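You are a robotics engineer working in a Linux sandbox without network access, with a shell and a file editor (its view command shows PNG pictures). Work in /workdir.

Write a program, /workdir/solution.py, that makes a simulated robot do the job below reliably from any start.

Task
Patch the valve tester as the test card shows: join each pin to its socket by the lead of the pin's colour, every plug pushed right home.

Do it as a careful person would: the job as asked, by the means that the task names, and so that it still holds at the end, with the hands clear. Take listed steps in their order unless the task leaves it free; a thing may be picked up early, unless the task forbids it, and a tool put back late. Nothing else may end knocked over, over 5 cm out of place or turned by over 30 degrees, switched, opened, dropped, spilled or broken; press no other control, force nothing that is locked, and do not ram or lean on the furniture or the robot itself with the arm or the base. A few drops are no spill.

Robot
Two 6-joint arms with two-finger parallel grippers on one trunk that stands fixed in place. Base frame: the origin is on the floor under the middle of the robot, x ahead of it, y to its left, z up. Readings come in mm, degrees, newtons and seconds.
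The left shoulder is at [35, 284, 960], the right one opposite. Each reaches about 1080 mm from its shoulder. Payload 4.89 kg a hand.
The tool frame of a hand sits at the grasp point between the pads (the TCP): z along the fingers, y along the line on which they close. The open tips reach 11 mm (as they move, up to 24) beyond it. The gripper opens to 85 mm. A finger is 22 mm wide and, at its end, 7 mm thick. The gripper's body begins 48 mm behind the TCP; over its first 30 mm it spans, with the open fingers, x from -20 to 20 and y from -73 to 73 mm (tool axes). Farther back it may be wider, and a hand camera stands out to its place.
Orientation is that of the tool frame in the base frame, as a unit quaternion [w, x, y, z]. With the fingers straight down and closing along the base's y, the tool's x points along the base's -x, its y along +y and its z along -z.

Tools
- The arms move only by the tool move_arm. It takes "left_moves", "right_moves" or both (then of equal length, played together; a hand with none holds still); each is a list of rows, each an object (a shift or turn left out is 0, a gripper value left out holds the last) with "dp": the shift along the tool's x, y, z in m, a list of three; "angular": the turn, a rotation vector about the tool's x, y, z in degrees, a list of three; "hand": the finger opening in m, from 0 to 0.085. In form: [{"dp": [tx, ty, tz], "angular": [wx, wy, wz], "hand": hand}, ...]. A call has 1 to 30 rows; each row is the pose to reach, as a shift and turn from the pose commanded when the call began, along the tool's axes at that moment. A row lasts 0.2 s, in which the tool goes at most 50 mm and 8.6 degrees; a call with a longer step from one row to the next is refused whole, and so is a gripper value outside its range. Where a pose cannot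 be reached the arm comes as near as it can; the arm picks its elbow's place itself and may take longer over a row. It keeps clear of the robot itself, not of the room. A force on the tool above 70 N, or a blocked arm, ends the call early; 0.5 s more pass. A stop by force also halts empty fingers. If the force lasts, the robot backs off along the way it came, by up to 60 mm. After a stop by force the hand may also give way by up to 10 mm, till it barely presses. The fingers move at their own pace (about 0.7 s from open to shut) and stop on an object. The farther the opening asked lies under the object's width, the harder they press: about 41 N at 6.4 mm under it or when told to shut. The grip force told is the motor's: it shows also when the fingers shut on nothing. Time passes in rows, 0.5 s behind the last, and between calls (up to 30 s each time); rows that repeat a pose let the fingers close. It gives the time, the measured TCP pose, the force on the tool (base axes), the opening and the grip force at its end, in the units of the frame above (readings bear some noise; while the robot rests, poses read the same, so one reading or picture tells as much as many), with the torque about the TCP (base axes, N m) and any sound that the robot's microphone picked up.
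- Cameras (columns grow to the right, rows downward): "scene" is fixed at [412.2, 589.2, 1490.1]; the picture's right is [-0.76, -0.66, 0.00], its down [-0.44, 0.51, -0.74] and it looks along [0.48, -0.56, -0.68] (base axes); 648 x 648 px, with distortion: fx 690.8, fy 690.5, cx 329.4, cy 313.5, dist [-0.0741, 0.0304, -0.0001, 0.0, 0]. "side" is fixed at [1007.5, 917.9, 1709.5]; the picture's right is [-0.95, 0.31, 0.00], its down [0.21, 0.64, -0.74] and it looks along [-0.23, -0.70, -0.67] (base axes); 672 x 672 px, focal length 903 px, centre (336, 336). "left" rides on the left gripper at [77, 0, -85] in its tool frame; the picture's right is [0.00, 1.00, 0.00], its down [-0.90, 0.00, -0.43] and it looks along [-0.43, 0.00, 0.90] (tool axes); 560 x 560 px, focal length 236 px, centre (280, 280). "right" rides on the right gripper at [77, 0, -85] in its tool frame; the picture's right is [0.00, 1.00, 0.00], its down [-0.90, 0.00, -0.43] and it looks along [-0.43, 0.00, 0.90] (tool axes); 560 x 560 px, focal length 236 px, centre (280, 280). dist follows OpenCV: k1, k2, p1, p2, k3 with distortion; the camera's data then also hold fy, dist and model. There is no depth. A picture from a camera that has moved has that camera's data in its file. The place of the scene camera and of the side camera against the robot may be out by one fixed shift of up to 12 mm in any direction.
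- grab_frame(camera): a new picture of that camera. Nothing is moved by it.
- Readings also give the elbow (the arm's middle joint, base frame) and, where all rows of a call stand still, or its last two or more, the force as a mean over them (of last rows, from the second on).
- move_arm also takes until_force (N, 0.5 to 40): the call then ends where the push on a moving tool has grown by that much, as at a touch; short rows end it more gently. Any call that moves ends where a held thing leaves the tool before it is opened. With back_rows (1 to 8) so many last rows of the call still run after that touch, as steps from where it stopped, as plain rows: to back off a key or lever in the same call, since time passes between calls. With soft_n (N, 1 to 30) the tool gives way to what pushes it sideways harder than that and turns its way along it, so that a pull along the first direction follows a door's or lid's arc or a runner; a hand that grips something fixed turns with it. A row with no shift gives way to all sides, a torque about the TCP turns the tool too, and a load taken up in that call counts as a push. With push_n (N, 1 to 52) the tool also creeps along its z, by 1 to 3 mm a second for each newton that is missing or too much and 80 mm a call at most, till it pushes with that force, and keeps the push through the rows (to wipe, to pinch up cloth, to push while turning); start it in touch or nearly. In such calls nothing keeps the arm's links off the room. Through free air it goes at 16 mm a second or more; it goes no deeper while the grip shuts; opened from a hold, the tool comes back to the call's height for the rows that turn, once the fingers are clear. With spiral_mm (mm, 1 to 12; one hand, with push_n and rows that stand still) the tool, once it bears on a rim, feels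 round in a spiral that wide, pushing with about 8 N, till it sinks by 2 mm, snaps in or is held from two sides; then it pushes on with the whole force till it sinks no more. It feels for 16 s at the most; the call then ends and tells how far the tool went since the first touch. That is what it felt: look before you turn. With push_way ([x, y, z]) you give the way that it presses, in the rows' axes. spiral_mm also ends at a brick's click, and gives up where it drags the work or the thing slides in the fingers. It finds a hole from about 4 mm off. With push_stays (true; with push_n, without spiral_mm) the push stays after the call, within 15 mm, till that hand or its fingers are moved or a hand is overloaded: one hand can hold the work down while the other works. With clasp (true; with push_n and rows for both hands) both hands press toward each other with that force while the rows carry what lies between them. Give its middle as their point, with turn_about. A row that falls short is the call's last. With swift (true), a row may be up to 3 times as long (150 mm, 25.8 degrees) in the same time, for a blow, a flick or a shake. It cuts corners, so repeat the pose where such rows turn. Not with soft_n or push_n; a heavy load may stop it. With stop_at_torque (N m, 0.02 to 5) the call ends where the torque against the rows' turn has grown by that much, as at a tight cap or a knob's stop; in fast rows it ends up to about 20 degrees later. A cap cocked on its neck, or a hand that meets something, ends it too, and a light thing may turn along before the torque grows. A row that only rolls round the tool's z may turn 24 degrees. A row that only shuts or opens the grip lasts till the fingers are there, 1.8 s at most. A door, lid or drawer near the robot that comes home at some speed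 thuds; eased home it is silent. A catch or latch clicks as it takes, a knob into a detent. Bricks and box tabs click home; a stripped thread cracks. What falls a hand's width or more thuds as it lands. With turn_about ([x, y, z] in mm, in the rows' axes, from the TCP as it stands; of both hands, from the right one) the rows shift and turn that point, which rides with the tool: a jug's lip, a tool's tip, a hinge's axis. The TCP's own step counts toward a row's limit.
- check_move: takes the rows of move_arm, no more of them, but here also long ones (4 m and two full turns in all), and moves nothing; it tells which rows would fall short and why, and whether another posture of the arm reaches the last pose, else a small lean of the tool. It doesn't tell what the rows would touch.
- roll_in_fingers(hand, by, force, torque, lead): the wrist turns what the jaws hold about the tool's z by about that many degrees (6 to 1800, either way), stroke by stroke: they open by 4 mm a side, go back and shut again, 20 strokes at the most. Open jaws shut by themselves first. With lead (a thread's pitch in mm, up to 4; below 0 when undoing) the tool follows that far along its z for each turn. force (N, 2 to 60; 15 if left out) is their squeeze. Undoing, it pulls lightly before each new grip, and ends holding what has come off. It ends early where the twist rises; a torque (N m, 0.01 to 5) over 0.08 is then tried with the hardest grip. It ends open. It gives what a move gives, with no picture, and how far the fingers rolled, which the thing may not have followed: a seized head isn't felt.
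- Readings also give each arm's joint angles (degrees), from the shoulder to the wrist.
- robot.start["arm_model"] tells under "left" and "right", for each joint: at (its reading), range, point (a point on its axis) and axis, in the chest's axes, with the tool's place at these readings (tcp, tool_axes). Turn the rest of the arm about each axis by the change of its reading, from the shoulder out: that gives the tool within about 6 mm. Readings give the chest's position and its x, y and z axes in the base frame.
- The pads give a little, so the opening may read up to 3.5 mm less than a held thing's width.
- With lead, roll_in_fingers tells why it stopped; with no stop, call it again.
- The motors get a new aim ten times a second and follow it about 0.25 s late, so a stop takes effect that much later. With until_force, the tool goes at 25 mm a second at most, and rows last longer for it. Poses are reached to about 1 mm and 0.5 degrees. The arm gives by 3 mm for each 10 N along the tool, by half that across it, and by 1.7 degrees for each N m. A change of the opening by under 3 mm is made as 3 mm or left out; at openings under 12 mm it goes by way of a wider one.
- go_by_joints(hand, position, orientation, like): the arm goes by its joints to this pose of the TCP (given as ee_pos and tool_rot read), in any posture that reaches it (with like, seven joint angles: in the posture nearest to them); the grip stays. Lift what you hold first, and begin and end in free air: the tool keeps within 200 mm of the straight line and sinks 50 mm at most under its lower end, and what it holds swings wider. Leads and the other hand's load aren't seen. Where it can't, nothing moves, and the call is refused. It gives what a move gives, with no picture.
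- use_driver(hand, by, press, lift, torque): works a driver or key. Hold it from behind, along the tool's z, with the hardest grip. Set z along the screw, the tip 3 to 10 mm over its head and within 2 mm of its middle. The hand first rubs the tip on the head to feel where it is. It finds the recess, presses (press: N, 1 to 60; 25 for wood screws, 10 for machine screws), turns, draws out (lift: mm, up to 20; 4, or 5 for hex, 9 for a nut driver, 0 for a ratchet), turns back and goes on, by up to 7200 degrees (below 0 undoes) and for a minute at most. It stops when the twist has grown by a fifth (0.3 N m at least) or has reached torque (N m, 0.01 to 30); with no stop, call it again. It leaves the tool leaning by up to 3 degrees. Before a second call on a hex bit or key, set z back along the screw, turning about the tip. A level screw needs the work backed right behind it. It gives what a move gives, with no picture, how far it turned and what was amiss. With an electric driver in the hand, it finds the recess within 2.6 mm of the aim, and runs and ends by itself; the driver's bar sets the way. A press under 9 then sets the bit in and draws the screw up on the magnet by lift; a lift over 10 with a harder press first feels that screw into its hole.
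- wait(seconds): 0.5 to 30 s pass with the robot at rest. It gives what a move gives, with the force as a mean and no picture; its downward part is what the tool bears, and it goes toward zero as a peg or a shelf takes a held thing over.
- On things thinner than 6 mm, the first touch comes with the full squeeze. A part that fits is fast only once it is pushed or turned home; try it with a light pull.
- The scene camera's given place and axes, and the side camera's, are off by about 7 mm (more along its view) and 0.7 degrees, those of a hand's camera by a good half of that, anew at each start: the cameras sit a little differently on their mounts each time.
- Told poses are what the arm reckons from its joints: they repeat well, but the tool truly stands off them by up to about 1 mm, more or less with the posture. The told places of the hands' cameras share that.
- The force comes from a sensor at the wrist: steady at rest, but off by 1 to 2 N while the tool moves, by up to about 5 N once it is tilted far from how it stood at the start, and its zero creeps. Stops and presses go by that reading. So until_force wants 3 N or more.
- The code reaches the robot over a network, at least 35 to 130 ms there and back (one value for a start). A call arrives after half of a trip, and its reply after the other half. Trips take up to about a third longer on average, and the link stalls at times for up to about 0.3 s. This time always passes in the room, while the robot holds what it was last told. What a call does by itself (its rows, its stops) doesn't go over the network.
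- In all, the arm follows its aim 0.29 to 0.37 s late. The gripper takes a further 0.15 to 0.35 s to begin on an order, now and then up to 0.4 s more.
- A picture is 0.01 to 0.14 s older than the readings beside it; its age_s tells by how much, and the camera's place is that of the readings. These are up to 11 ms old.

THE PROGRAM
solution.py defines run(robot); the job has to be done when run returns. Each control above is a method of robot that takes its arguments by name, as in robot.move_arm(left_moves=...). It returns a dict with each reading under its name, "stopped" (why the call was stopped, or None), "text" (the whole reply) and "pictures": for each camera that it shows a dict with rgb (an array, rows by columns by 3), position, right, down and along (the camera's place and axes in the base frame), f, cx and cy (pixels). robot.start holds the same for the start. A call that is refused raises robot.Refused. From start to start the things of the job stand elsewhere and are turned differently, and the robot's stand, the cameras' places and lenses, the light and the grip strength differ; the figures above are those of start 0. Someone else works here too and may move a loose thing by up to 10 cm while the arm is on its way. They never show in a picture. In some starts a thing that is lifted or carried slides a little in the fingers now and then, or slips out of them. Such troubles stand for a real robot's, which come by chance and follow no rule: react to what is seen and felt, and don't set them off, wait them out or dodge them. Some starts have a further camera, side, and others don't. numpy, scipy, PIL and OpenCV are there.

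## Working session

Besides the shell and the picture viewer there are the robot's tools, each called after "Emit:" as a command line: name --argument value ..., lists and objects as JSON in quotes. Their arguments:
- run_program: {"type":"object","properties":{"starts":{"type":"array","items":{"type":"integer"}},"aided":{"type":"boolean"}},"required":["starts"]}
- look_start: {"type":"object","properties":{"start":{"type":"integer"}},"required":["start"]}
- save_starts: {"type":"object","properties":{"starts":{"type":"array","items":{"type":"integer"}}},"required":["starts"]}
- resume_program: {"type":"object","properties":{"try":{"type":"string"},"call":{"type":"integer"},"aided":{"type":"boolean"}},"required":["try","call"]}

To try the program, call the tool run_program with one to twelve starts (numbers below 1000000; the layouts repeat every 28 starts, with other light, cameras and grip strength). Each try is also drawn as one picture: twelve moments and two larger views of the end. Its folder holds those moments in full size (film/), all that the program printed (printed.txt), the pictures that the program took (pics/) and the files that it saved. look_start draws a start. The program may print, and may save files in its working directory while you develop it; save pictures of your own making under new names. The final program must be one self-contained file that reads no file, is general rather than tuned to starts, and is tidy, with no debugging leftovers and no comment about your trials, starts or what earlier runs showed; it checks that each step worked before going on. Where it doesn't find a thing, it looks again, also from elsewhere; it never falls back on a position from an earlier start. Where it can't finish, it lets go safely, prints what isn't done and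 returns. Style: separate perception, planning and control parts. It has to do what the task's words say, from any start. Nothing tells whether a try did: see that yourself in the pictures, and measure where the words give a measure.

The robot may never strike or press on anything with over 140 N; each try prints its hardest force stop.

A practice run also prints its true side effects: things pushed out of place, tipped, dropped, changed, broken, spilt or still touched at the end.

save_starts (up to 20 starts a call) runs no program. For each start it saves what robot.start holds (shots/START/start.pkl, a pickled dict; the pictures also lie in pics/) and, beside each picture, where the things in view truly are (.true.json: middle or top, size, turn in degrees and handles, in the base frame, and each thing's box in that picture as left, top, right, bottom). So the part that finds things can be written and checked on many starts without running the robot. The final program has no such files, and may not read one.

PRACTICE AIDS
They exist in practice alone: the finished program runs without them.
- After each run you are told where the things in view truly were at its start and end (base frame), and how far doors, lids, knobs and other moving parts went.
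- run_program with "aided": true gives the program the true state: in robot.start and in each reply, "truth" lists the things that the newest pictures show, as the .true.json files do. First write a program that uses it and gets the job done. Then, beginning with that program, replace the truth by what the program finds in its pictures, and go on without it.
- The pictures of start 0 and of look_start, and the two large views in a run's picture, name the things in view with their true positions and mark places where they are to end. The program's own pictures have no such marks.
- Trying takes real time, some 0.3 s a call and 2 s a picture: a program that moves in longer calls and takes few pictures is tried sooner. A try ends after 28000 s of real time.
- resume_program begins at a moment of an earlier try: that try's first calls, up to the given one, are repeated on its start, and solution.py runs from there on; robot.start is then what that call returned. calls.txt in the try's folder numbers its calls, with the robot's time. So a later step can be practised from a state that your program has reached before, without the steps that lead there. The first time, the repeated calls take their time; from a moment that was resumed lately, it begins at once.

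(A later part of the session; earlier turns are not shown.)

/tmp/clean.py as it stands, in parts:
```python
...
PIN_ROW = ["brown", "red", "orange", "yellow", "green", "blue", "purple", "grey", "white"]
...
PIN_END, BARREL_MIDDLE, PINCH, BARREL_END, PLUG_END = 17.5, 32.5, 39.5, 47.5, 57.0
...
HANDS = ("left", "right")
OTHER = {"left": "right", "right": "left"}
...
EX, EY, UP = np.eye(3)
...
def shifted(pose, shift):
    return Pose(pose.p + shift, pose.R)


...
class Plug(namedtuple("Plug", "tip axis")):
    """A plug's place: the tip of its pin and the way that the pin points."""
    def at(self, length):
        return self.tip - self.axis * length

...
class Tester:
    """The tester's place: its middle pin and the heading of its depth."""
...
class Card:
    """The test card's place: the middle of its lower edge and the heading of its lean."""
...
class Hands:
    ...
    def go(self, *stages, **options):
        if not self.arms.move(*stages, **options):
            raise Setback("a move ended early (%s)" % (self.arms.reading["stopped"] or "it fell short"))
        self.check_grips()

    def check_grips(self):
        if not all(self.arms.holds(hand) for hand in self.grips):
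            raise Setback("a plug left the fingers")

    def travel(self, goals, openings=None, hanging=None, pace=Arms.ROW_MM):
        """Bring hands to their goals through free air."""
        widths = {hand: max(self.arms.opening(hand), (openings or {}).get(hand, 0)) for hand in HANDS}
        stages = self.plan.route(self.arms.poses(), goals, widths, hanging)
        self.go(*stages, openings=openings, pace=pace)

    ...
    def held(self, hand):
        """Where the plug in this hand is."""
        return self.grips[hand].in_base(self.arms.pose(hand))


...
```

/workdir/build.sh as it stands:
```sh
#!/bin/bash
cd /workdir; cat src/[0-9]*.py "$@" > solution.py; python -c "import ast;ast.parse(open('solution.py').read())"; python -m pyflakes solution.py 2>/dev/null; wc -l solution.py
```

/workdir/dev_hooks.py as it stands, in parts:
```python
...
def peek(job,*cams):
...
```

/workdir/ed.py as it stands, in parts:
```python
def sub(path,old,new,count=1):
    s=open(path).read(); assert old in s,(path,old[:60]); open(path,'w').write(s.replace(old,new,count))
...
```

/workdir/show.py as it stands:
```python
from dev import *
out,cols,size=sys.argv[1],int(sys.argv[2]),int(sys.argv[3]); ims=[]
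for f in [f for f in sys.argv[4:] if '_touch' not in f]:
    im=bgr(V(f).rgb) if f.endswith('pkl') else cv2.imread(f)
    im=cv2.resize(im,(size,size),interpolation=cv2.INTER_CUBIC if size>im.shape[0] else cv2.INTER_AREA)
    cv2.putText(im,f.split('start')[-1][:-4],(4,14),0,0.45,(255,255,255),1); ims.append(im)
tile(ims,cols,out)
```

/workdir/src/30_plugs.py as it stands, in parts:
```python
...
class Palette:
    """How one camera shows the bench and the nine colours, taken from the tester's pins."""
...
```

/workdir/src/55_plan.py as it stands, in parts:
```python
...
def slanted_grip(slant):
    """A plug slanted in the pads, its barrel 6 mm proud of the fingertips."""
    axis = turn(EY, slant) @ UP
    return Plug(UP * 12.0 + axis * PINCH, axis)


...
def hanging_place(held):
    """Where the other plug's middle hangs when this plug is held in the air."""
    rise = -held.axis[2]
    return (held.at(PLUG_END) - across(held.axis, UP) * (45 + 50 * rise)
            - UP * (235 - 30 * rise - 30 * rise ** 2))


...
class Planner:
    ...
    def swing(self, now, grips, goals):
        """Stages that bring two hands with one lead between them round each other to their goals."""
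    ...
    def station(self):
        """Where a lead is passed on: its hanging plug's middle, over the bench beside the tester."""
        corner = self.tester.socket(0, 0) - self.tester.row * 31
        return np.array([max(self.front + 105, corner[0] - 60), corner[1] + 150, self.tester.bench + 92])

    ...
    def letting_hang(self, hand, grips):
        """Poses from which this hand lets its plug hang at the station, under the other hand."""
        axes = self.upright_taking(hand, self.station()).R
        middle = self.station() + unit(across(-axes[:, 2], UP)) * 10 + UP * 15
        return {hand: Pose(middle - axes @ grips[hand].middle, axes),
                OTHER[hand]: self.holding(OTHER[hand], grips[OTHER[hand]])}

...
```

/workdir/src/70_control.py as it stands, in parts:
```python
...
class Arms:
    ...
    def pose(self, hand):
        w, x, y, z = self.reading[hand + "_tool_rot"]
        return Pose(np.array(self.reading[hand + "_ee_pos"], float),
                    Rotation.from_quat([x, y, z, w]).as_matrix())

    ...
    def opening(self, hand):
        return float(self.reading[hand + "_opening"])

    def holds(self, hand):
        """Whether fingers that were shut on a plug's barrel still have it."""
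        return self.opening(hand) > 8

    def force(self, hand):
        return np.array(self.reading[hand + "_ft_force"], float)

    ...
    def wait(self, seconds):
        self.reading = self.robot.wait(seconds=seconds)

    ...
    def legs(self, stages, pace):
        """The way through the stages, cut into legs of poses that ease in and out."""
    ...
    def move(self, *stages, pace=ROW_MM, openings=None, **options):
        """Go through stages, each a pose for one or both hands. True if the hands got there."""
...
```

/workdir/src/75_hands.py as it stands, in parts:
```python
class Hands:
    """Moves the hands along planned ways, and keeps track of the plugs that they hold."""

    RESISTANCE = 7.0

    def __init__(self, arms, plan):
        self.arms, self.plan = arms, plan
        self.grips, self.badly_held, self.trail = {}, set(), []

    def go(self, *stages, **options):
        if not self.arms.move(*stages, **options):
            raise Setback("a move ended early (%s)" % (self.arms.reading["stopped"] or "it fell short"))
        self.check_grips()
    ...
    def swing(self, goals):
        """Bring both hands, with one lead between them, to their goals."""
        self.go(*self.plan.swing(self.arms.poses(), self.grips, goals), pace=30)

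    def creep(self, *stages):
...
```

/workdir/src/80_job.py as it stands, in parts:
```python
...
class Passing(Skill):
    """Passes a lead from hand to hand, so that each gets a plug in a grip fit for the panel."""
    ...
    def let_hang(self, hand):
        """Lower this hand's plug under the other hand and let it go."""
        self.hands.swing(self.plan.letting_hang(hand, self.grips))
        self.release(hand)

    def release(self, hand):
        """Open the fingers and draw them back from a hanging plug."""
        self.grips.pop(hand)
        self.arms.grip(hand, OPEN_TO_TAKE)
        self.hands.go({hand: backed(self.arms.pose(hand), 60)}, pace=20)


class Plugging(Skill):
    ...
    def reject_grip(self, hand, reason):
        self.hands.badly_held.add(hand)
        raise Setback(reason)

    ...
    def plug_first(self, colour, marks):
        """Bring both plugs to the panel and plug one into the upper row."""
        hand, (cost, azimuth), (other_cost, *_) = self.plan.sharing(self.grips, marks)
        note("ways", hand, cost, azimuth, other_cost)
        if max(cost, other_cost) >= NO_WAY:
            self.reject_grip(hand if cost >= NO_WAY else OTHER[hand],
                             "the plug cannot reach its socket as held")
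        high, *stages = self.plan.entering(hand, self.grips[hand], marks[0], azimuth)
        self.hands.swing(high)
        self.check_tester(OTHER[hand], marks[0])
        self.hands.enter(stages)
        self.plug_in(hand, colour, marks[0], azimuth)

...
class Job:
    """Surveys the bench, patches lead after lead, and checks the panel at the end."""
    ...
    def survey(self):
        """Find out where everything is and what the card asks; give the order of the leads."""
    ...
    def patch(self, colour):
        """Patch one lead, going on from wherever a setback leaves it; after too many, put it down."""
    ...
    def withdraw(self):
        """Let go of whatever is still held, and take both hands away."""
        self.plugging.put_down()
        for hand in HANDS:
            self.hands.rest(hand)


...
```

```bash
cd /workdir && python show.py v/a.png 3 520 runs/027_start1055/pics/{272_scene,273_left,274_right}.png runs/026_start1055/pics/{274_scene,275_left,276_right}.png; ls runs/026_start1055/film runs/027_start1055/film; grep -n "let_hang\|swing" runs/025_start1055/log.txt | cut -c1-230 | head -20
```

```text
runs/026_start1055/film:
00_0s.png
01_25s.png
02_52s.png
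03_90s.png
04_124s.png
05_157s.png
06_190s.png
07_242s.png
08_315s.png
09_391s.png
10_487s.png
11_544s.png

runs/027_start1055/film:
00_0s.png
01_25s.png
02_52s.png
03_84s.png
04_117s.png
05_148s.png
06_190s.png
07_242s.png
08_315s.png
09_372s.png
10_461s.png
11_540s.png
74:   [61] swing t=139.1 real=176 n=20  L [ 814.5  309.  1032. ] e=0.4/0.3 F=[0.4 0.5 0.4] o=12.5 R [775.4 222.6 861.9] e=0.5/0.2 F=[ 1.  -1.3  2.4] o=11.6  
93:   [76] swing t=168.8 real=223 n=25  L [ 840.2  -98.6 1015.1] e=0.7/0.1 F=[ 1.6  0.5 -1.5] o=12.5 R [ 691.  -182.   987.5] e=1.0/0.2 F=[0.7 0.6 0.1] o=11.9  
166:   [127] swing t=301.1 real=448 n=21  L [763.9 254.1 868.7] e=1.5/0.3 F=[1.3 0.8 0.8] o=11.6 R [ 839.1  201.4 1032.8] e=0.9/0.3 F=[0.9 0.1 0.6] o=12.5  
183:   [140] swing t=326.7 real=487 n=26  L [ 842.3  -64.9 1015.9] e=1.5/0.4 F=[ 1.2 -0.3 -1. ] o=11.6 R [ 695.1 -148.6  987.8] e=1.4/0.3 F=[0.9 0.1 1.3] o=12.5  
262:   [197] swing t=467.9 real=707 n=20  L [ 815.1  310.8 1032.6] e=0.8/0.6 F=[1.2 0.4 0.6] o=11.6 R [774.7 221.5 860.9] e=1.6/0.2 F=[ 1.8 -1.8  3. ] o=11.6  
281:   [212] swing t=498.3 real=755 n=25  L [ 845.5  -30.  1013.2] e=2.5/0.4 F=[ 1.2 -0.2 -0.8] o=11.6 R [ 699.2 -115.   986.8] e=1.5/0.3 F=[0.5 0.8 0.6] o=11.6  
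360:   [268] swing t=629.9 real=962 n=20  L [763.  255.5 861.8] e=1.0/0.3 F=[1.1 0.3 1.6] o=11.6 R [ 838.6  202.2 1033.3] e=0.2/0.3 F=[1.  0.1 0.5] o=11.9  
377:   [281] swing t=655.7 real=994 n=22  L [ 851.4    2.9 1015.2] e=0.7/0.3 F=[ 1.8  0.3 -0.8] o=11.6 R [702.9 -81.2 988. ] e=1.7/0.5 F=[1.2 0.5 0.2] o=11.9  
450:   [332] swing t=790.7 real=1206 n=20  L [ 815.2  309.6 1033.2] e=1.0/0.3 F=[ 1.2 -0.1  1. ] o=12.5 R [774.7 221.6 861.3] e=1.3/0.2 F=[ 1.4 -0.7  2.4] o=11.6  
469:   [347] swing t=819.8 real=1254 n=21  L [ 856.5   37.4 1015.3] e=0.7/0.3 F=[ 1.8 -0.8 -1. ] o=12.5 R [705.  -46.4 988.2] e=1.4/0.3 F=[0.7 0.6 0.8] o=11.6  
544:   [400] swing t=950.4 real=1546 n=20  L [763.6 255.2 861.2] e=0.6/0.5 F=[1.8 0.3 1.2] o=11.6 R [ 838.8  202.3 1033.5] e=0.3/0.2 F=[ 1.5 -0.2  0.1] o=11.9  
561:   [413] swing t=975.4 real=1590 n=21  L [ 857.8   71.3 1014.8] e=1.2/0.1 F=[ 2.  -0.1 -0.9] o=11.6 R [710.4 -13.6 987.5] e=1.2/0.3 F=[1.2 0.8 0.1] o=11.6  
664:   [488] swing t=1135.0 real=1887 n=20  L [ 814.1  308.1 1033.2] e=0.3/0.3 F=[1.3 0.2 0.7] o=12.5 R [774.7 222.9 861.1] e=1.2/0.4 F=[ 0.9 -0.9  2.9] o=11.6  
681:   [501] swing t=1164.5 real=1931 n=28  L [706.6 -29.9 987.3] e=1.1/0.3 F=[1.9 0.8 1.1] o=12.5 R [ 835.6 -146.4 1015.8] e=1.1/0.1 F=[ 1.  -1.   3.5] o=11.9  
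756:   [554] swing t=1290.6 real=2205 n=20  L [762.  256.4 861.4] e=1.0/0.2 F=[1.6 0.1 0.4] o=11.6 R [ 839.   201.8 1033.3] e=1.1/0.6 F=[ 0.9 -0.1  0.2] o=12.5  
773:   [567] swing t=1316.2 real=2241 n=24  L [703.2 -63.7 987.1] e=0.8/0.2 F=[ 2.3 -0.1  0.3] o=12.5 R [ 831.1 -179.8 1012.8] e=1.7/0.4 F=[ 1.9 -0.6  2.6] o=12.5  
846:   [618] swing t=1442.0 real=2497 n=23  L [764.2 255.1 861. ] e=0.7/0.2 F=[1.1 0.9 0.7] o=11.6 R [ 839.8  202.5 1032.6] e=1.0/0.4 F=[ 1.4 -0.2  0.5] o=11.9  
863:   [631] swing t=1467.9 real=2539 n=24  L [698.8 -98.8 986.5] e=1.2/0.2 F=[ 1.8 -0.5  0.4] o=11.6 R [ 826.8 -214.  1014.3] e=1.6/0.5 F=[ 1.4 -0.6  1.9] o=11.6  
```

View /workdir/v/a.png

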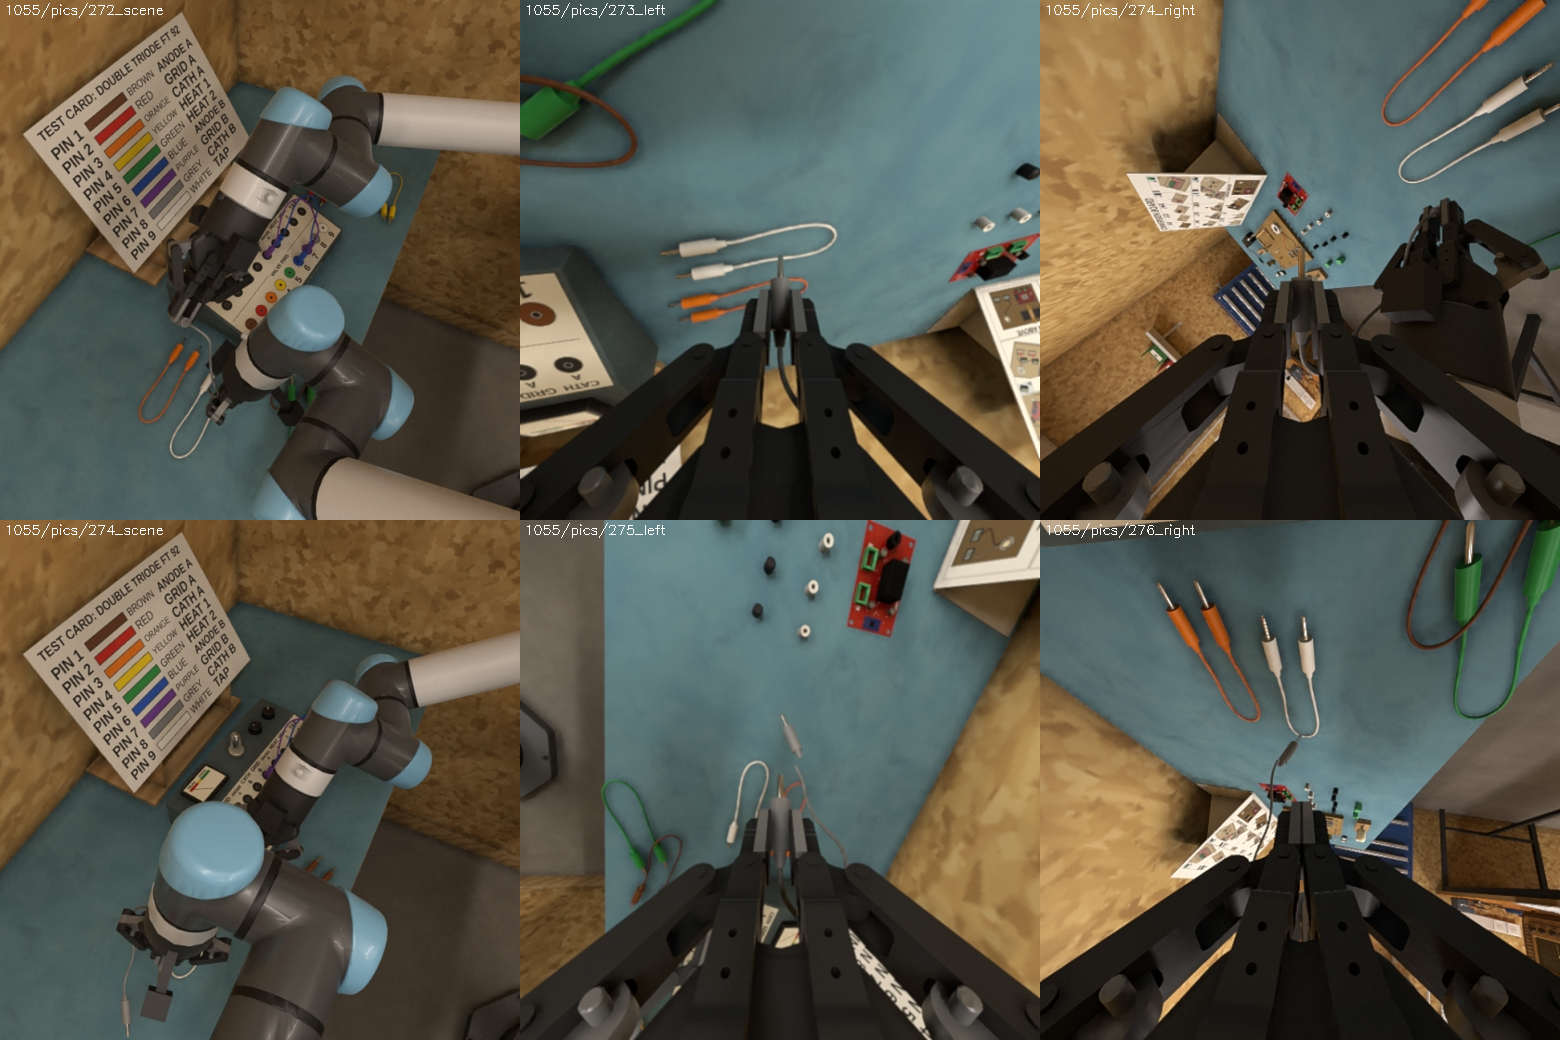

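```bash
cd /workdir && grep -n "^room\|^card\|^grip\|TAKEN" runs/025_start1055/log.txt | cut -c1-200 | head -24; grep -n "    def station" -A62 src/55_plan.py; grep -n "^class Planner" -A22 src/55_plan.py; grep -n "def hanging_place" -A10 src/*.py; grep -n "def slanted_grip" -B8 -A14 src/*.py
```

```text
29:card [1051.4 -114.8  842.2] 0.93
40:room [1051.4 -114.8  842.2] 0 652.00 -644.00
55:grip right Plug(mid [-3.6  0.  21.7] ax [ 0.94 -0.    0.34])
71:grip left Plug(mid [ 4.4  0.  16.8] ax [ 0.63 -0.    0.78])
73:TAKEN True Plug(mid [796.1 246.8 836.3] ax [-0.01 -0.07 -1.  ]) 39.09 [ 0.  -0.4  0. ]
89:grip right Plug(mid [ 4.2  0.  17. ] ax [0.63 0.   0.78])
91:TAKEN True Plug(mid [787.1 246.9 832. ] ax [ 0.14  0.21 -0.97]) 38.92 [ 0.1 -0.2  0.1]
148:grip left Plug(mid [ 1.8  0.  25.9] ax [ 0.96 -0.   -0.29])
163:grip right Plug(mid [ 4.6  0.  17.1] ax [0.63 0.   0.78])
165:TAKEN True Plug(mid [788.2 237.1 834.9] ax [ 0.    0.07 -1.  ]) 39.04 [ 0.1 -0.1  0.1]
179:grip left Plug(mid [ 4.4 -0.  17.6] ax [0.63 0.   0.77])
181:TAKEN True Plug(mid [804.3 252.2 828. ] ax [-0.04 -0.04 -1.  ]) 39.24 [ 0.8 -0.3  1. ]
237:grip right Plug(mid [-3.4  0.  21.5] ax [ 0.94 -0.    0.34])
259:grip left Plug(mid [ 3.8  0.  17.6] ax [ 0.63 -0.    0.77])
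261:TAKEN True Plug(mid [776.3 224.7 840.8] ax [-0.2   0.36 -0.91]) 39.36 [-0.1 -0.3 -0.1]
277:grip right Plug(mid [ 4.   0.  17.7] ax [0.63 0.   0.78])
279:TAKEN True Plug(mid [803.6 245.6 851. ] ax [-0.19  0.31 -0.93]) 39.16 [-0.1 -0.3 -0.1]
341:grip left Plug(mid [-2.4 -0.  20.4] ax [0.94 0.   0.34])
357:grip right Plug(mid [ 4.8 -0.  17.8] ax [0.63 0.   0.78])
359:TAKEN True Plug(mid [796.2 242.1 833.1] ax [-0.03  0.08 -1.  ]) 38.91 [ 0.  -0.4  0. ]
373:grip left Plug(mid [ 4.4  0.  17.2] ax [ 0.63 -0.    0.78])
375:TAKEN True Plug(mid [792.  251.1 841. ] ax [ 0.13  0.05 -0.99]) 39.12 [ 0.1 -0.3  0.2]
431:grip right Plug(mid [-3.8  0.  21.2] ax [0.94 0.   0.34])
447:grip left Plug(mid [ 4.1  0.  17.5] ax [ 0.63 -0.    0.78])
325:    def station(self):
326-        """Where a lead is passed on: its hanging plug's middle, over the bench beside the tester."""
327-        corner = self.tester.socket(0, 0) - self.tester.row * 31
328-        return np.array([max(self.front + 105, corner[0] - 60), corner[1] + 150, self.tester.bench + 92])
329-
330-    def upright_taking(self, hand, middle, veer=0.0):
331-        """The pose that takes a plug which hangs straight down."""
332-        return placing(BEST_GRIP, middle - UP * BARREL_MIDDLE, -UP, heading(TAKING_SIDE[hand] + veer))
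333-
334-    def taking(self, hand, plug, grip, holder, veer):
335-        """The pose that takes a hanging plug in this grip, clear of the holder's pose."""
336-        upright = self.upright_taking(hand, plug.middle, veer)
337-        openings = {hand: OPEN_TO_TAKE, OTHER[hand]: 12.0}
338-
339-        def cost(pose):
340-            margin = min(self.margin({hand: backed(pose, back), OTHER[hand]: holder}, openings)
341-                         for back in (0, 50))
342-            return max(0.0, 15 - margin) + gap(pose, upright)[1] / 10
343-
344-        pose = min((placing(grip, plug.tip, plug.axis, heading(TAKING_SIDE[hand] + veer + more))
345-                    for more in (0, -20, 20, -40, 40, -70, 70)), key=cost)
346-        if cost(pose) > 25:
347-            raise Setback("the hanging plug cannot be reached")
348-        return pose
349-
350-    def watching(self, hand, middle, holder):
351-        """Pairs of free poses from which a hand sees a plug that hangs near middle, against the bench."""
352-        openings = {hand: OPEN_TO_TAKE, OTHER[hand]: 12.0}
353-        for veer in (0, 20, 40):
354-            pair = [looking(middle, 220, 37, side, side - 180)
355-                    for side in np.subtract(WATCHING_SIDES[hand], veer * SIDE[hand])]
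356-            if all(self.margin({hand: pose, OTHER[hand]: holder}, openings) > 15 for pose in pair):
357-                yield pair
358-
359-    def holding(self, hand, grip):
360-        """The pose in which a hand lets its lead hang at the station.
361-
362-        The cable should leave toward the other hand: it then bends away from that hand's body.
363-        """
364-        station, other = self.station(), OTHER[hand]
365-        take, openings = self.upright_taking(other, station), {hand: 12.0, other: OPEN_TO_TAKE}
366-        ways = []
367-        for lean, side, roll in product((12, 25, 38, 50), (-20, 20, 45, 75), (45, 75, 105, 135, 160)):
368-            axes = leaning(lean, heading(180 - side * SIDE[hand]), -roll * SIDE[hand])
369-            held = grip.in_base(Pose(np.zeros(3), axes))
370-            facing = unit(across(-held.axis, UP)) @ heading(TAKING_SIDE[other])
371-            cost = 8 * max(0.0, -held.axis[2] - 0.7) + lean / 50 + roll / 150 + 2 * (1 - facing)
372-            ways.append((cost, Pose(station - hanging_place(held), axes)))
373-        best, best_cost = None, NO_WAY
374-        for cost, pose in sorted(ways, key=lambda way: way[0]):
375-            if cost > best_cost:
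376-                break
377-            margin = self.margin({hand: shifted(pose, UP * 15), other: take}, openings)
378-            pairs = list(self.watching(other, station, pose))
379-            cost += max(0.0, 35 - margin) / 8 + (3 - len(pairs)) / 2
380-            if margin > 0 and pairs and cost < best_cost:
381-                best, best_cost = pose, cost
382-        if best is None:
383-            raise Setback("the hands cannot meet")
384-        return best
385-
386-    def letting_hang(self, hand, grips):
387-        """Poses from which this hand lets its plug hang at the station, under the other hand."""
97:class Planner:
98-    """Chooses poses and ways that the arms can reach and that keep clear of the room."""
99-
100-    def __init__(self, start):
101-        chest = Pose(np.array(start["chest position"], float), np.array(start["chest axes"]).T)
102-        self.models = {hand: ArmModel(start["arm_model"][hand], chest) for hand in HANDS}
103-        self.tester, self.card, self.front, self.wall = None, None, 0.0, -560.0
104-        self.patched = {}
105-
106-    # --- clearance
107-
108-    def distance(self, points):
109-        """How far points lie from the bench, the wall, the tester and the card."""
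110-        gaps = [points[:, 1] - self.wall]
111-        if self.tester:
112-            local = self.tester.local(points)
113-            gaps += [points[:, 2] - self.tester.bench, self.tester.distance(points),
114-                     box_distance(local, (100, -150, 0), (160, 150, 55)),
115-                     box_distance(local, (110, -20, 0), (150, 20, 90))]
116-        if self.card:
117-            gaps.append(self.card.distance(points))
118-        return np.min(gaps, axis=0)
119-
src/55_plan.py:66:def hanging_place(held):
src/55_plan.py-67-    """Where the other plug's middle hangs when this plug is held in the air."""
src/55_plan.py-68-    rise = -held.axis[2]
src/55_plan.py-69-    return (held.at(PLUG_END) - across(held.axis, UP) * (45 + 50 * rise)
src/55_plan.py-70-            - UP * (235 - 30 * rise - 30 * rise ** 2))
src/55_plan.py-71-
src/55_plan.py-72-
src/55_plan.py-73-def patching_order(targets, waits):
src/55_plan.py-74-    """An order of the leads that fills the upper row outward.
src/55_plan.py-75-
src/55_plan.py-76-    targets gives each colour's column; waits holds pairs (lead, lead that should go before it).
src/55_plan.py-13-# The awkwardness of a way that cannot be taken, and of one by another pin.
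src/55_plan.py-14-NO_WAY, DETOUR = 99.0, 8.0
src/55_plan.py-15-
src/55_plan.py-16-# Where a pin is tried round its socket's middle: toward the wrist and aside, in mm.
src/55_plan.py-17-DABS = np.array([(0, 0), (1.8, 0), (-1.8, 0), (3.6, 0), (-3.6, 0), (0.9, 1.4), (-0.9, -1.4),
src/55_plan.py-18-                 (0.9, -1.4), (-0.9, 1.4), (5.4, 0), (-5.4, 0)])
src/55_plan.py-19-
src/55_plan.py-20-
src/55_plan.py:21:def slanted_grip(slant):
src/55_plan.py-22-    """A plug slanted in the pads, its barrel 6 mm proud of the fingertips."""
src/55_plan.py-23-    axis = turn(EY, slant) @ UP
src/55_plan.py-24-    return Plug(UP * 12.0 + axis * PINCH, axis)
src/55_plan.py-25-
src/55_plan.py-26-
src/55_plan.py-27-BEST_GRIP = slanted_grip(39.0)
src/55_plan.py-28-
src/55_plan.py-29-
src/55_plan.py-30-def is_fit_to_plug(grip):
src/55_plan.py-31-    """Whether a plug is held firmly, and so that the fingers let it go right home."""
src/55_plan.py-32-    corner = np.array([FINGER_HALF_WIDTH, 0, FINGER_TIP])
src/55_plan.py-33-    proud = (grip.at(PIN_END) - corner) @ grip.axis
src/55_plan.py-34-    return 1.5 < proud < 13 and 24 < grip.slant < 56 and grip.distance(UP * 12.0) < 8
src/55_plan.py-35-
```

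```bash
cd /workdir && sed -n 140,235p src/55_plan.py; sed -n 335,392p src/55_plan.py
```

```text
            gaps.append(self.hanging_margin(grip.in_base(poses[hand])))
        return float(min(gaps))

    def hanging_margin(self, held):
        """How clear of the room a lead hangs from this plug, and how well over the bench."""
        line = hanging_place(held) + UP * np.array([[-BARREL_MIDDLE], [30], [90]])
        return min(self.distance(line).min() - 15, self.wiring_distance(line).min() + 20,
                   line[0, 0] - self.front - 10)

    def wiring_distance(self, points):
        """How far points lie from the space that the patched leads take up."""
        if not self.patched:
            return np.full(len(points), 999.0)
        panel = (points - self.tester.origin) @ np.column_stack(
            [self.tester.row, self.tester.uphill, self.tester.normal])
        return box_distance(panel, (-165, -35, 0), (165, ROW_GAP + 25, 145))

    def wiring_margin(self, pose, opening):
        """How clear of the wiring a hand is; it may brush the leads, which give way."""
        balls = hand_balls(pose, opening)
        return float(np.min(self.wiring_distance(balls[:, :3]) - balls[:, 3])) + 25

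    def is_free(self, hand, pose):
        """Whether an open hand can stand there, clear of the room and of the wiring."""
        return self.way_margin({hand: pose}, [{hand: pose}], {hand: OPEN_WIDE}) > 10

    def way_margin(self, now, stages, openings, hanging=None):
        least = 999.0
        for stage in stages:
            goals = {**now, **stage}
            steps = max(max(np.divide(gap(now[hand], goals[hand]), (30, 10))) for hand in now)
            shares = np.linspace(0, 1, int(steps) + 2)[1:]
            ways = {hand: blend(now[hand], goals[hand], shares) for hand in now}
            for i in range(len(shares)):
                poses = {hand: way[i] for hand, way in ways.items()}
                least = min(least, self.margin(poses, openings, hanging),
                            *(self.wiring_margin(poses[hand], openings[hand]) for hand in stage))
            now = goals
        return least

    def route(self, now, goals, openings, hanging=None):
        """Stages that bring the hands from now to their goals, round what is in the way."""
        ways = [[goals]]
        if hanging:
            ways.append(self.along_front(now, goals, *hanging) + [goals])
        for back, rise in ((0, 70), (70, 30), (60, 150), (160, 60), (150, 220), (260, 160)):
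            shift = UP * rise - EX * back
            first, second = ({hand: shifted(poses[hand], shift) for hand in goals}
                             for poses in (now, goals))
            ways += [[second, goals], [first, goals], [first, second, goals]]
        return self.freest(now, ways, openings, 20.0, hanging)

    def freest(self, now, ways, openings, wanted, hanging=None):
        """The first of the ways that has the wanted margin, or else the one with the most.

        No way is asked to be freer than the place where it begins or ends.
        """
        start, end = (self.way_margin(poses, [poses], openings, hanging) - 2
                      for poses in (now, {**now, **ways[0][-1]}))
        margins = []
        for way in ways:
            margins.append(self.way_margin(now, way, openings, hanging))
            if margins[-1] >= min(wanted, start, max(end, 0)) > -500:
                return way
        if max(margins) < min(-5, max(start, -60)):
            raise Setback("there is no free way for the arms")
        return ways[int(np.argmax(margins))]

    def along_front(self, now, goals, hand, grip):
        """Stages that carry a hanging lead along the strip of bench in front of the tester."""
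        start, end = (hanging_place(grip.in_base(poses[hand])) for poses in (now, goals))
        shares = np.linspace(0, 1, 5)
        stages = []
        for share, pose in zip(shares, blend(now[hand], goals[hand], shares)):
            place = start + share * (end - start)
            edge = self.tester.origin + self.tester.row * np.clip(self.tester.local(place)[1], -200, 200)
            place[0] = min(place[0], max(self.front + 45, (self.front + edge[0]) / 2 - 30))
            stages.append({hand: shifted(pose, place - hanging_place(grip.in_base(pose)))})
        return stages

    def swing(self, now, grips, goals):
        """Stages that bring two hands with one lead between them round each other to their goals."""
        turns = {hand: blend(now[hand], goals[hand], (0.25, 0.5, 0.75)) for hand in HANDS}
        stages = []
        for left, right in zip(turns["left"], turns["right"]):
            span = (grips["left"].in_base(left).at(PLUG_END) - grips["right"].in_base(right).at(PLUG_END))
            wanted = np.sqrt(max(165 ** 2 - span[0] ** 2 - span[2] ** 2, 0))
            spread = EY * max(0.0, min(wanted, 140) - span[1]) / 2
            stages.append({"left": shifted(left, spread), "right": shifted(right, -spread)})
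        ways = []
        for back, rise, ends in product((0, 60), (0, 50, 100), (False, True)):
            way = [now] + stages + [goals] if ends else stages
            ways.append([{hand: shifted(pose, UP * rise - EX * back) for hand, pose in stage.items()}
                         for stage in way] + [goals])
        return self.freest(now, ways, dict.fromkeys(HANDS, 12.0), 8.0)

        """The pose that takes a hanging plug in this grip, clear of the holder's pose."""
        upright = self.upright_taking(hand, plug.middle, veer)
        openings = {hand: OPEN_TO_TAKE, OTHER[hand]: 12.0}

        def cost(pose):
            margin = min(self.margin({hand: backed(pose, back), OTHER[hand]: holder}, openings)
                         for back in (0, 50))
            return max(0.0, 15 - margin) + gap(pose, upright)[1] / 10

        pose = min((placing(grip, plug.tip, plug.axis, heading(TAKING_SIDE[hand] + veer + more))
                    for more in (0, -20, 20, -40, 40, -70, 70)), key=cost)
        if cost(pose) > 25:
            raise Setback("the hanging plug cannot be reached")
        return pose

    def watching(self, hand, middle, holder):
        """Pairs of free poses from which a hand sees a plug that hangs near middle, against the bench."""
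        openings = {hand: OPEN_TO_TAKE, OTHER[hand]: 12.0}
        for veer in (0, 20, 40):
            pair = [looking(middle, 220, 37, side, side - 180)
                    for side in np.subtract(WATCHING_SIDES[hand], veer * SIDE[hand])]
            if all(self.margin({hand: pose, OTHER[hand]: holder}, openings) > 15 for pose in pair):
                yield pair

    def holding(self, hand, grip):
        """The pose in which a hand lets its lead hang at the station.

        The cable should leave toward the other hand: it then bends away from that hand's body.
        """
        station, other = self.station(), OTHER[hand]
        take, openings = self.upright_taking(other, station), {hand: 12.0, other: OPEN_TO_TAKE}
        ways = []
        for lean, side, roll in product((12, 25, 38, 50), (-20, 20, 45, 75), (45, 75, 105, 135, 160)):
            axes = leaning(lean, heading(180 - side * SIDE[hand]), -roll * SIDE[hand])
            held = grip.in_base(Pose(np.zeros(3), axes))
            facing = unit(across(-held.axis, UP)) @ heading(TAKING_SIDE[other])
            cost = 8 * max(0.0, -held.axis[2] - 0.7) + lean / 50 + roll / 150 + 2 * (1 - facing)
            ways.append((cost, Pose(station - hanging_place(held), axes)))
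        best, best_cost = None, NO_WAY
        for cost, pose in sorted(ways, key=lambda way: way[0]):
            if cost > best_cost:
                break
            margin = self.margin({hand: shifted(pose, UP * 15), other: take}, openings)
            pairs = list(self.watching(other, station, pose))
            cost += max(0.0, 35 - margin) / 8 + (3 - len(pairs)) / 2
            if margin > 0 and pairs and cost < best_cost:
                best, best_cost = pose, cost
        if best is None:
            raise Setback("the hands cannot meet")
        return best

    def letting_hang(self, hand, grips):
        """Poses from which this hand lets its plug hang at the station, under the other hand."""
        axes = self.upright_taking(hand, self.station()).R
        middle = self.station() + unit(across(-axes[:, 2], UP)) * 10 + UP * 15
        return {hand: Pose(middle - axes @ grips[hand].middle, axes),
                OTHER[hand]: self.holding(OTHER[hand], grips[OTHER[hand]])}
```

```bash
cd /workdir && cat > e12.py <<'EOF'
def note(*a): pass
def run(robot):
    np.set_printoptions(precision=1, suppress=True, linewidth=250)
    job=Job(robot); A=job.arms; P=job.plan
    A.wait(0.5)
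    P.tester=Tester([828,-69.7,782.6],-6.49); P.card=Card([1051.4,-114.8,842.2],-6.49); P.front,P.wall=652.,-644.
    ax=np.array([.94,0,.342]); job.grips['right']=Plug(np.array([-3.4,0,21.5])+ax*BARREL_MIDDLE,ax); job.grips['left']=slanted_grip(44)
    stages=P.swing(A.poses(),job.grips,P.letting_hang('right',job.grips))
    poses=[{h:leg[h][i] for h in leg} for leg in A.legs(stages,30) for i in range(len(leg['left']))]
    for i,st in enumerate(poses):
        A.move(st)
        e=[job.hands.held(h).at(PLUG_END) for h in HANDS]
        print(i,'span %.0f'%np.linalg.norm(e[0]-e[1]),'in left tool',A.pose('left').R.T@(e[1]-A.pose('left').p),'in right tool',A.pose('right').R.T@(e[0]-A.pose('right').p),A.force('left'),A.force('right'),A.opening('left'),A.opening('right'),A.reading['stopped'] or '')
        if i in (4,8,11,13,15):
            robot.grab_frame(camera='scene'); robot.grab_frame(camera='left'); robot.grab_frame(camera='right')
        if not A.holds('right'): break
EOF
./build.sh e12.py
```

```text
2351 solution.py
```

Emit:
resume_program --try "024_start1055" --call 229 --aided true

```text
start 1055: the program ran to its end; ended at 553 s after 17 calls; force stops 0; side effects: vt grey lead b is still touched; vt grey lead is still touched; picture: runs/028_start1055/film.png
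truly, at the start (base frame, mm): brown test lead middle [733.0, 127.0, 745.0]; brown test plug middle [698.0, 48.0, 746.0], turned -16.0 degrees; brown test plug middle [730.0, 39.0, 746.0], turned -16.0 degrees; red test lead middle [868.0, -404.0, 743.0]; red test plug middle [850.0, -318.0, 746.0], turned 0.0 degrees; red test plug middle [884.0, -318.0, 746.0], turned 0.0 degrees; orange test lead middle [932.0, 242.0, 743.0]; orange test plug middle [915.0, 156.0, 746.0], turned 0.0 degrees; orange test plug middle [949.0, 156.0, 746.0], turned 0.0 degrees; yellow test lead middle [723.0, -423.0, 743.0]; yellow test plug middle [698.0, -339.0, 746.0], turned 6.0 degrees; yellow test plug middle [733.0, -336.0, 746.0], turned 5.0 degrees; green test lead middle [680.0, 210.0, 743.0]; green test plug middle [697.0, 124.0, 746.0], turned 23.0 degrees; green test plug middle [729.0, 138.0, 746.0], turned 23.0 degrees; blue test lead middle [949.0, -427.0, 743.0]
truly, at the end (base frame, mm): brown test lead middle [733.0, 127.0, 745.0]; brown test plug middle [698.0, 48.0, 746.0], turned -16.0 degrees; brown test plug middle [730.0, 39.0, 746.0], turned -16.0 degrees; red test lead middle [868.0, -404.0, 743.0]; red test plug middle [850.0, -318.0, 746.0], turned 0.0 degrees; red test plug middle [884.0, -318.0, 746.0], turned 0.0 degrees; orange test lead middle [932.0, 242.0, 743.0]; orange test plug middle [915.0, 156.0, 746.0], turned 0.0 degrees; orange test plug middle [949.0, 156.0, 746.0], turned 0.0 degrees; yellow test lead middle [722.0, -423.0, 743.0]; yellow test plug middle [697.0, -339.0, 746.0], turned 7.0 degrees; yellow test plug middle [715.0, -340.0, 746.0], turned 18.0 degrees; green test lead middle [680.0, 210.0, 743.0]; green test plug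 middle [697.0, 124.0, 746.0], turned 23.0 degrees; green test plug middle [729.0, 138.0, 746.0], turned 23.0 degrees; blue test lead middle [830.0, -127.0, 873.0]
0 span 180 in left tool [-101.1   18.8 -155.8] in right tool [ 13.5 123.  138.1] [ 1.3 -0.1  2.2] [ 0.5 -0.7  3.6] 11.9 11.2 
1 span 170 in left tool [ -95.9    2.7 -148.6] in right tool [  0.9 104.7 144.4] [0.9 0.  2.2] [ 1.  -0.6  3.6] 11.9 11.6 
2 span 159 in left tool [ -92.2  -25.8 -136.1] in right tool [-16.8  73.9 154.1] [1.  0.  2.7] [ 1.7 -0.8  3.3] 11.9 11.6 
3 span 157 in left tool [ -96.6  -52.9 -122.2] in right tool [-42.1  46.9 162.3] [ 1.  -0.3  1.7] [ 1.2 -0.4  3. ] 11.9 11.6 
4 span 161 in left tool [-102.8  -68.9 -113.7] in right tool [-58.9  33.8 166.6] [ 1.8 -2.3  1.6] [1.6 1.7 3.9] 11.9 11.6 
5 span 162 in left tool [-105.8  -72.  -111.7] in right tool [-65.5  28.9 167.8] [ 2.  -8.  -0.1] [1.1 7.1 4.6] 11.9 11.6 
6 span 160 in left tool [-109.4  -73.6 -104.6] in right tool [-71.3  25.3 164.9] [  2.5 -11.5  -1.4] [ 0.  10.7  6.5] 11.9 11.6 
7 span 155 in left tool [-110.   -74.4  -94.8] in right tool [-77.   18.1 158.4] [  2.3 -14.7  -4.5] [-0.5 14.1 10.2] 11.9 11.6 
8 span 148 in left tool [-113.6  -72.2  -80.8] in right tool [-85.9  12.9 148.2] [  2.7 -18.8 -11.7] [-0.3 17.6 15.9] 11.9 11.6 
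9 span 153 in left tool [-129.4  -95.9  -23.8] in right tool [-131.2   -6.1  124.7] [0.8 0.4 1.4] [ 0.9 -0.9  3.8] 11.9 0.0 stopped in row 2 (right hand): the held thing left the tool; the commanded pose is now the measured one
```

```bash
cd /workdir && cp old/solution_023.py solution.py; cat runs/028*/printed.txt | head -0; python show.py v/a.png 3 400 $(ls runs/028*/pics/*.png | tail -15 | head -12)
```

```text
(no output)
```

View /workdir/v/a.png

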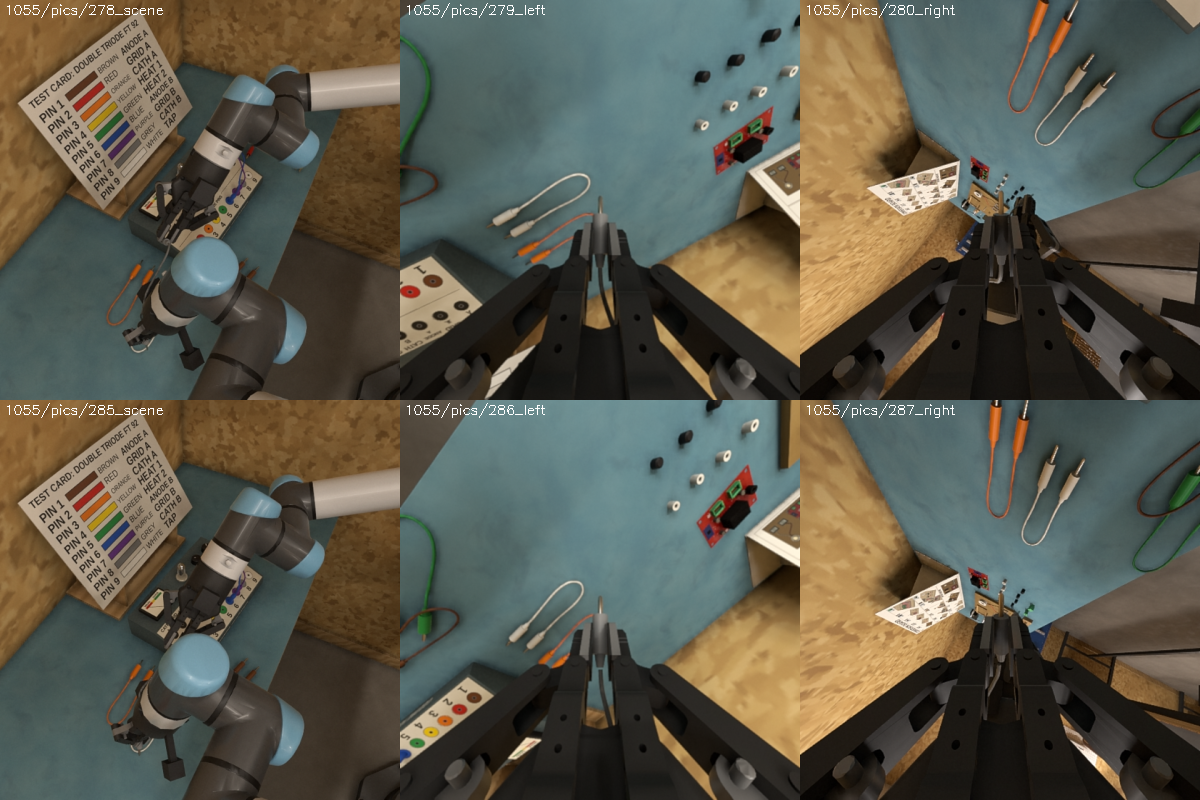

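```bash
cd /workdir && cat ed.py | head -20; python - <<'EOF'
from ed import *
sub(H,'''    RESISTANCE = 7.0
''','''    RESISTANCE, TAUT = 7.0, 12.0
''')
sub(H,'''        """Bring both hands, with one lead between them, to their goals."""
        self.go(*self.plan.swing(self.arms.poses(), self.grips, goals), pace=30)
''','''        """Bring both hands, with one lead between them, to their goals. False if it comes taut."""
        stages = self.plan.swing(self.arms.poses(), self.grips, goals)
        arrived = self.arms.move(*stages, pace=30, until_force=self.TAUT)
        self.check_grips()
        return arrived
''')
sub(J,'''        """Lower this hand's plug under the other hand and let it go."""
        self.hands.swing(self.plan.letting_hang(hand, self.grips))
        self.release(hand)
''','''        """Lower this hand's plug under the other hand and let it go.

        If the lead comes taut on the way, both hands go on as one to where it can hang free.
        """
        if not self.hands.swing(self.plan.letting_hang(hand, self.grips)):
            print("A lead came taut between the hands.")
            shift = self.plan.station() + UP * 20 - hanging_place(self.hands.held(OTHER[hand]))
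            self.hands.travel({each: shifted(pose, shift) for each, pose in self.arms.poses().items()})
        self.release(hand)
''')
sub(J,'''        self.hands.swing(high)
''','''        if not self.hands.swing(high):
            self.reject_grip(hand, "the lead came taut between the hands")
''')
EOF
cat > e12.py <<'EOF'
def run(robot):
    job=Job(robot); A=job.arms; P=job.plan
    A.wait(0.5)
    P.tester=Tester([828,-69.7,782.6],-6.49); P.card=Card([1051.4,-114.8,842.2],-6.49); P.front,P.wall=652.,-644.
    o,y,A.mounts,pal=SURVEY
    for h in HANDS:
        A.palettes[h]=Palette.__new__(Palette); A.palettes[h].__dict__.update(pal[h])
    ax=np.array([.94,0,.342]); job.grips['right']=Plug(np.array([-3.4,0,21.5])+ax*BARREL_MIDDLE,ax); job.grips['left']=slanted_grip(44)
    job.hands.badly_held.add('right')
    job.marks={c:((1,t),(0,i)) for i,(c,t) in enumerate(zip(PIN_ROW,[2,1,0,6,7,5,4,3,8]))}
    for c in ('blue','purple'): P.patched[c]=job.marks[c]; job.seated[c]+=job.marks[c]
    rel=Passing.release
    def rel2(self,h):
        peek(self,'scene'); rel(self,h); peek(self,'scene','left')
    Passing.release=rel2
    job.patch('grey'); job.withdraw()
EOF
python - <<'EOF'
import pickle,base64
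b=open('runs/025_start1055/survey.pkl','rb').read()
open('e12.py','a').write('import base64\nSURVEY=_pk.loads(base64.b64decode(%r))\n'%base64.b64encode(b))
EOF
./build.sh dev_hooks.py e12.py
```

```text
def sub(path,old,new,count=1):
    s=open(path).read(); assert old in s,(path,old[:60]); open(path,'w').write(s.replace(old,new,count))
def cut(path,start,end,new):
    s=open(path).read(); i=s.index(start); j=s.index(end,i) if end else len(s); open(path,'w').write(s[:i]+new+s[j:])
J='src/80_job.py'; C='src/70_control.py'; P='src/55_plan.py'; H='src/00_head.py'; G='src/30_plugs.py'; R='src/35_room.py'; N='src/20_panel.py'; K='src/50_kin.py'
2410 solution.pyTraceback (most recent call last):
  File "<stdin>", line 2, in <module>
  File "/workdir/ed.py", line 2, in sub
    s=open(path).read(); assert old in s,(path,old[:60]); open(path,'w').write(s.replace(old,new,count))
                                ^^^^^^^^
AssertionError: ('src/00_head.py', '    RESISTANCE = 7.0\n')
```

Emit:
resume_program --try "024_start1055" --call 229 --aided true

```text
start 1055: the program ran to its end; ended at 682 s after 73 calls; force stops 0; side effects: none; picture: runs/029_start1055/film.png
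truly, at the start (base frame, mm): brown test lead middle [733.0, 127.0, 745.0]; brown test plug middle [698.0, 48.0, 746.0], turned -16.0 degrees; brown test plug middle [730.0, 39.0, 746.0], turned -16.0 degrees; red test lead middle [868.0, -404.0, 743.0]; red test plug middle [850.0, -318.0, 746.0], turned 0.0 degrees; red test plug middle [884.0, -318.0, 746.0], turned 0.0 degrees; orange test lead middle [932.0, 242.0, 743.0]; orange test plug middle [915.0, 156.0, 746.0], turned 0.0 degrees; orange test plug middle [949.0, 156.0, 746.0], turned 0.0 degrees; yellow test lead middle [723.0, -423.0, 743.0]; yellow test plug middle [698.0, -339.0, 746.0], turned 6.0 degrees; yellow test plug middle [733.0, -336.0, 746.0], turned 5.0 degrees; green test lead middle [680.0, 210.0, 743.0]; green test plug middle [697.0, 124.0, 746.0], turned 23.0 degrees; green test plug middle [729.0, 138.0, 746.0], turned 23.0 degrees; blue test lead middle [949.0, -427.0, 743.0]
truly, at the end (base frame, mm): brown test lead middle [733.0, 127.0, 745.0]; brown test plug middle [698.0, 48.0, 746.0], turned -16.0 degrees; brown test plug middle [730.0, 39.0, 746.0], turned -16.0 degrees; red test lead middle [868.0, -404.0, 743.0]; red test plug middle [850.0, -318.0, 746.0], turned 0.0 degrees; red test plug middle [884.0, -318.0, 746.0], turned 0.0 degrees; orange test lead middle [932.0, 242.0, 743.0]; orange test plug middle [915.0, 156.0, 746.0], turned 0.0 degrees; orange test plug middle [949.0, 156.0, 746.0], turned 0.0 degrees; yellow test lead middle [722.0, -423.0, 743.0]; yellow test plug middle [697.0, -339.0, 746.0], turned 7.0 degrees; yellow test plug middle [715.0, -340.0, 746.0], turned 18.0 degrees; green test lead middle [680.0, 210.0, 743.0]; green test plug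 middle [697.0, 124.0, 746.0], turned 23.0 degrees; green test plug middle [729.0, 138.0, 746.0], turned 23.0 degrees; blue test lead middle [833.0, -129.0, 871.0]
grey lead: a move ended early (stopped in row 17 (right hand): the held thing left the tool; the commanded pose is now the measured one)
```

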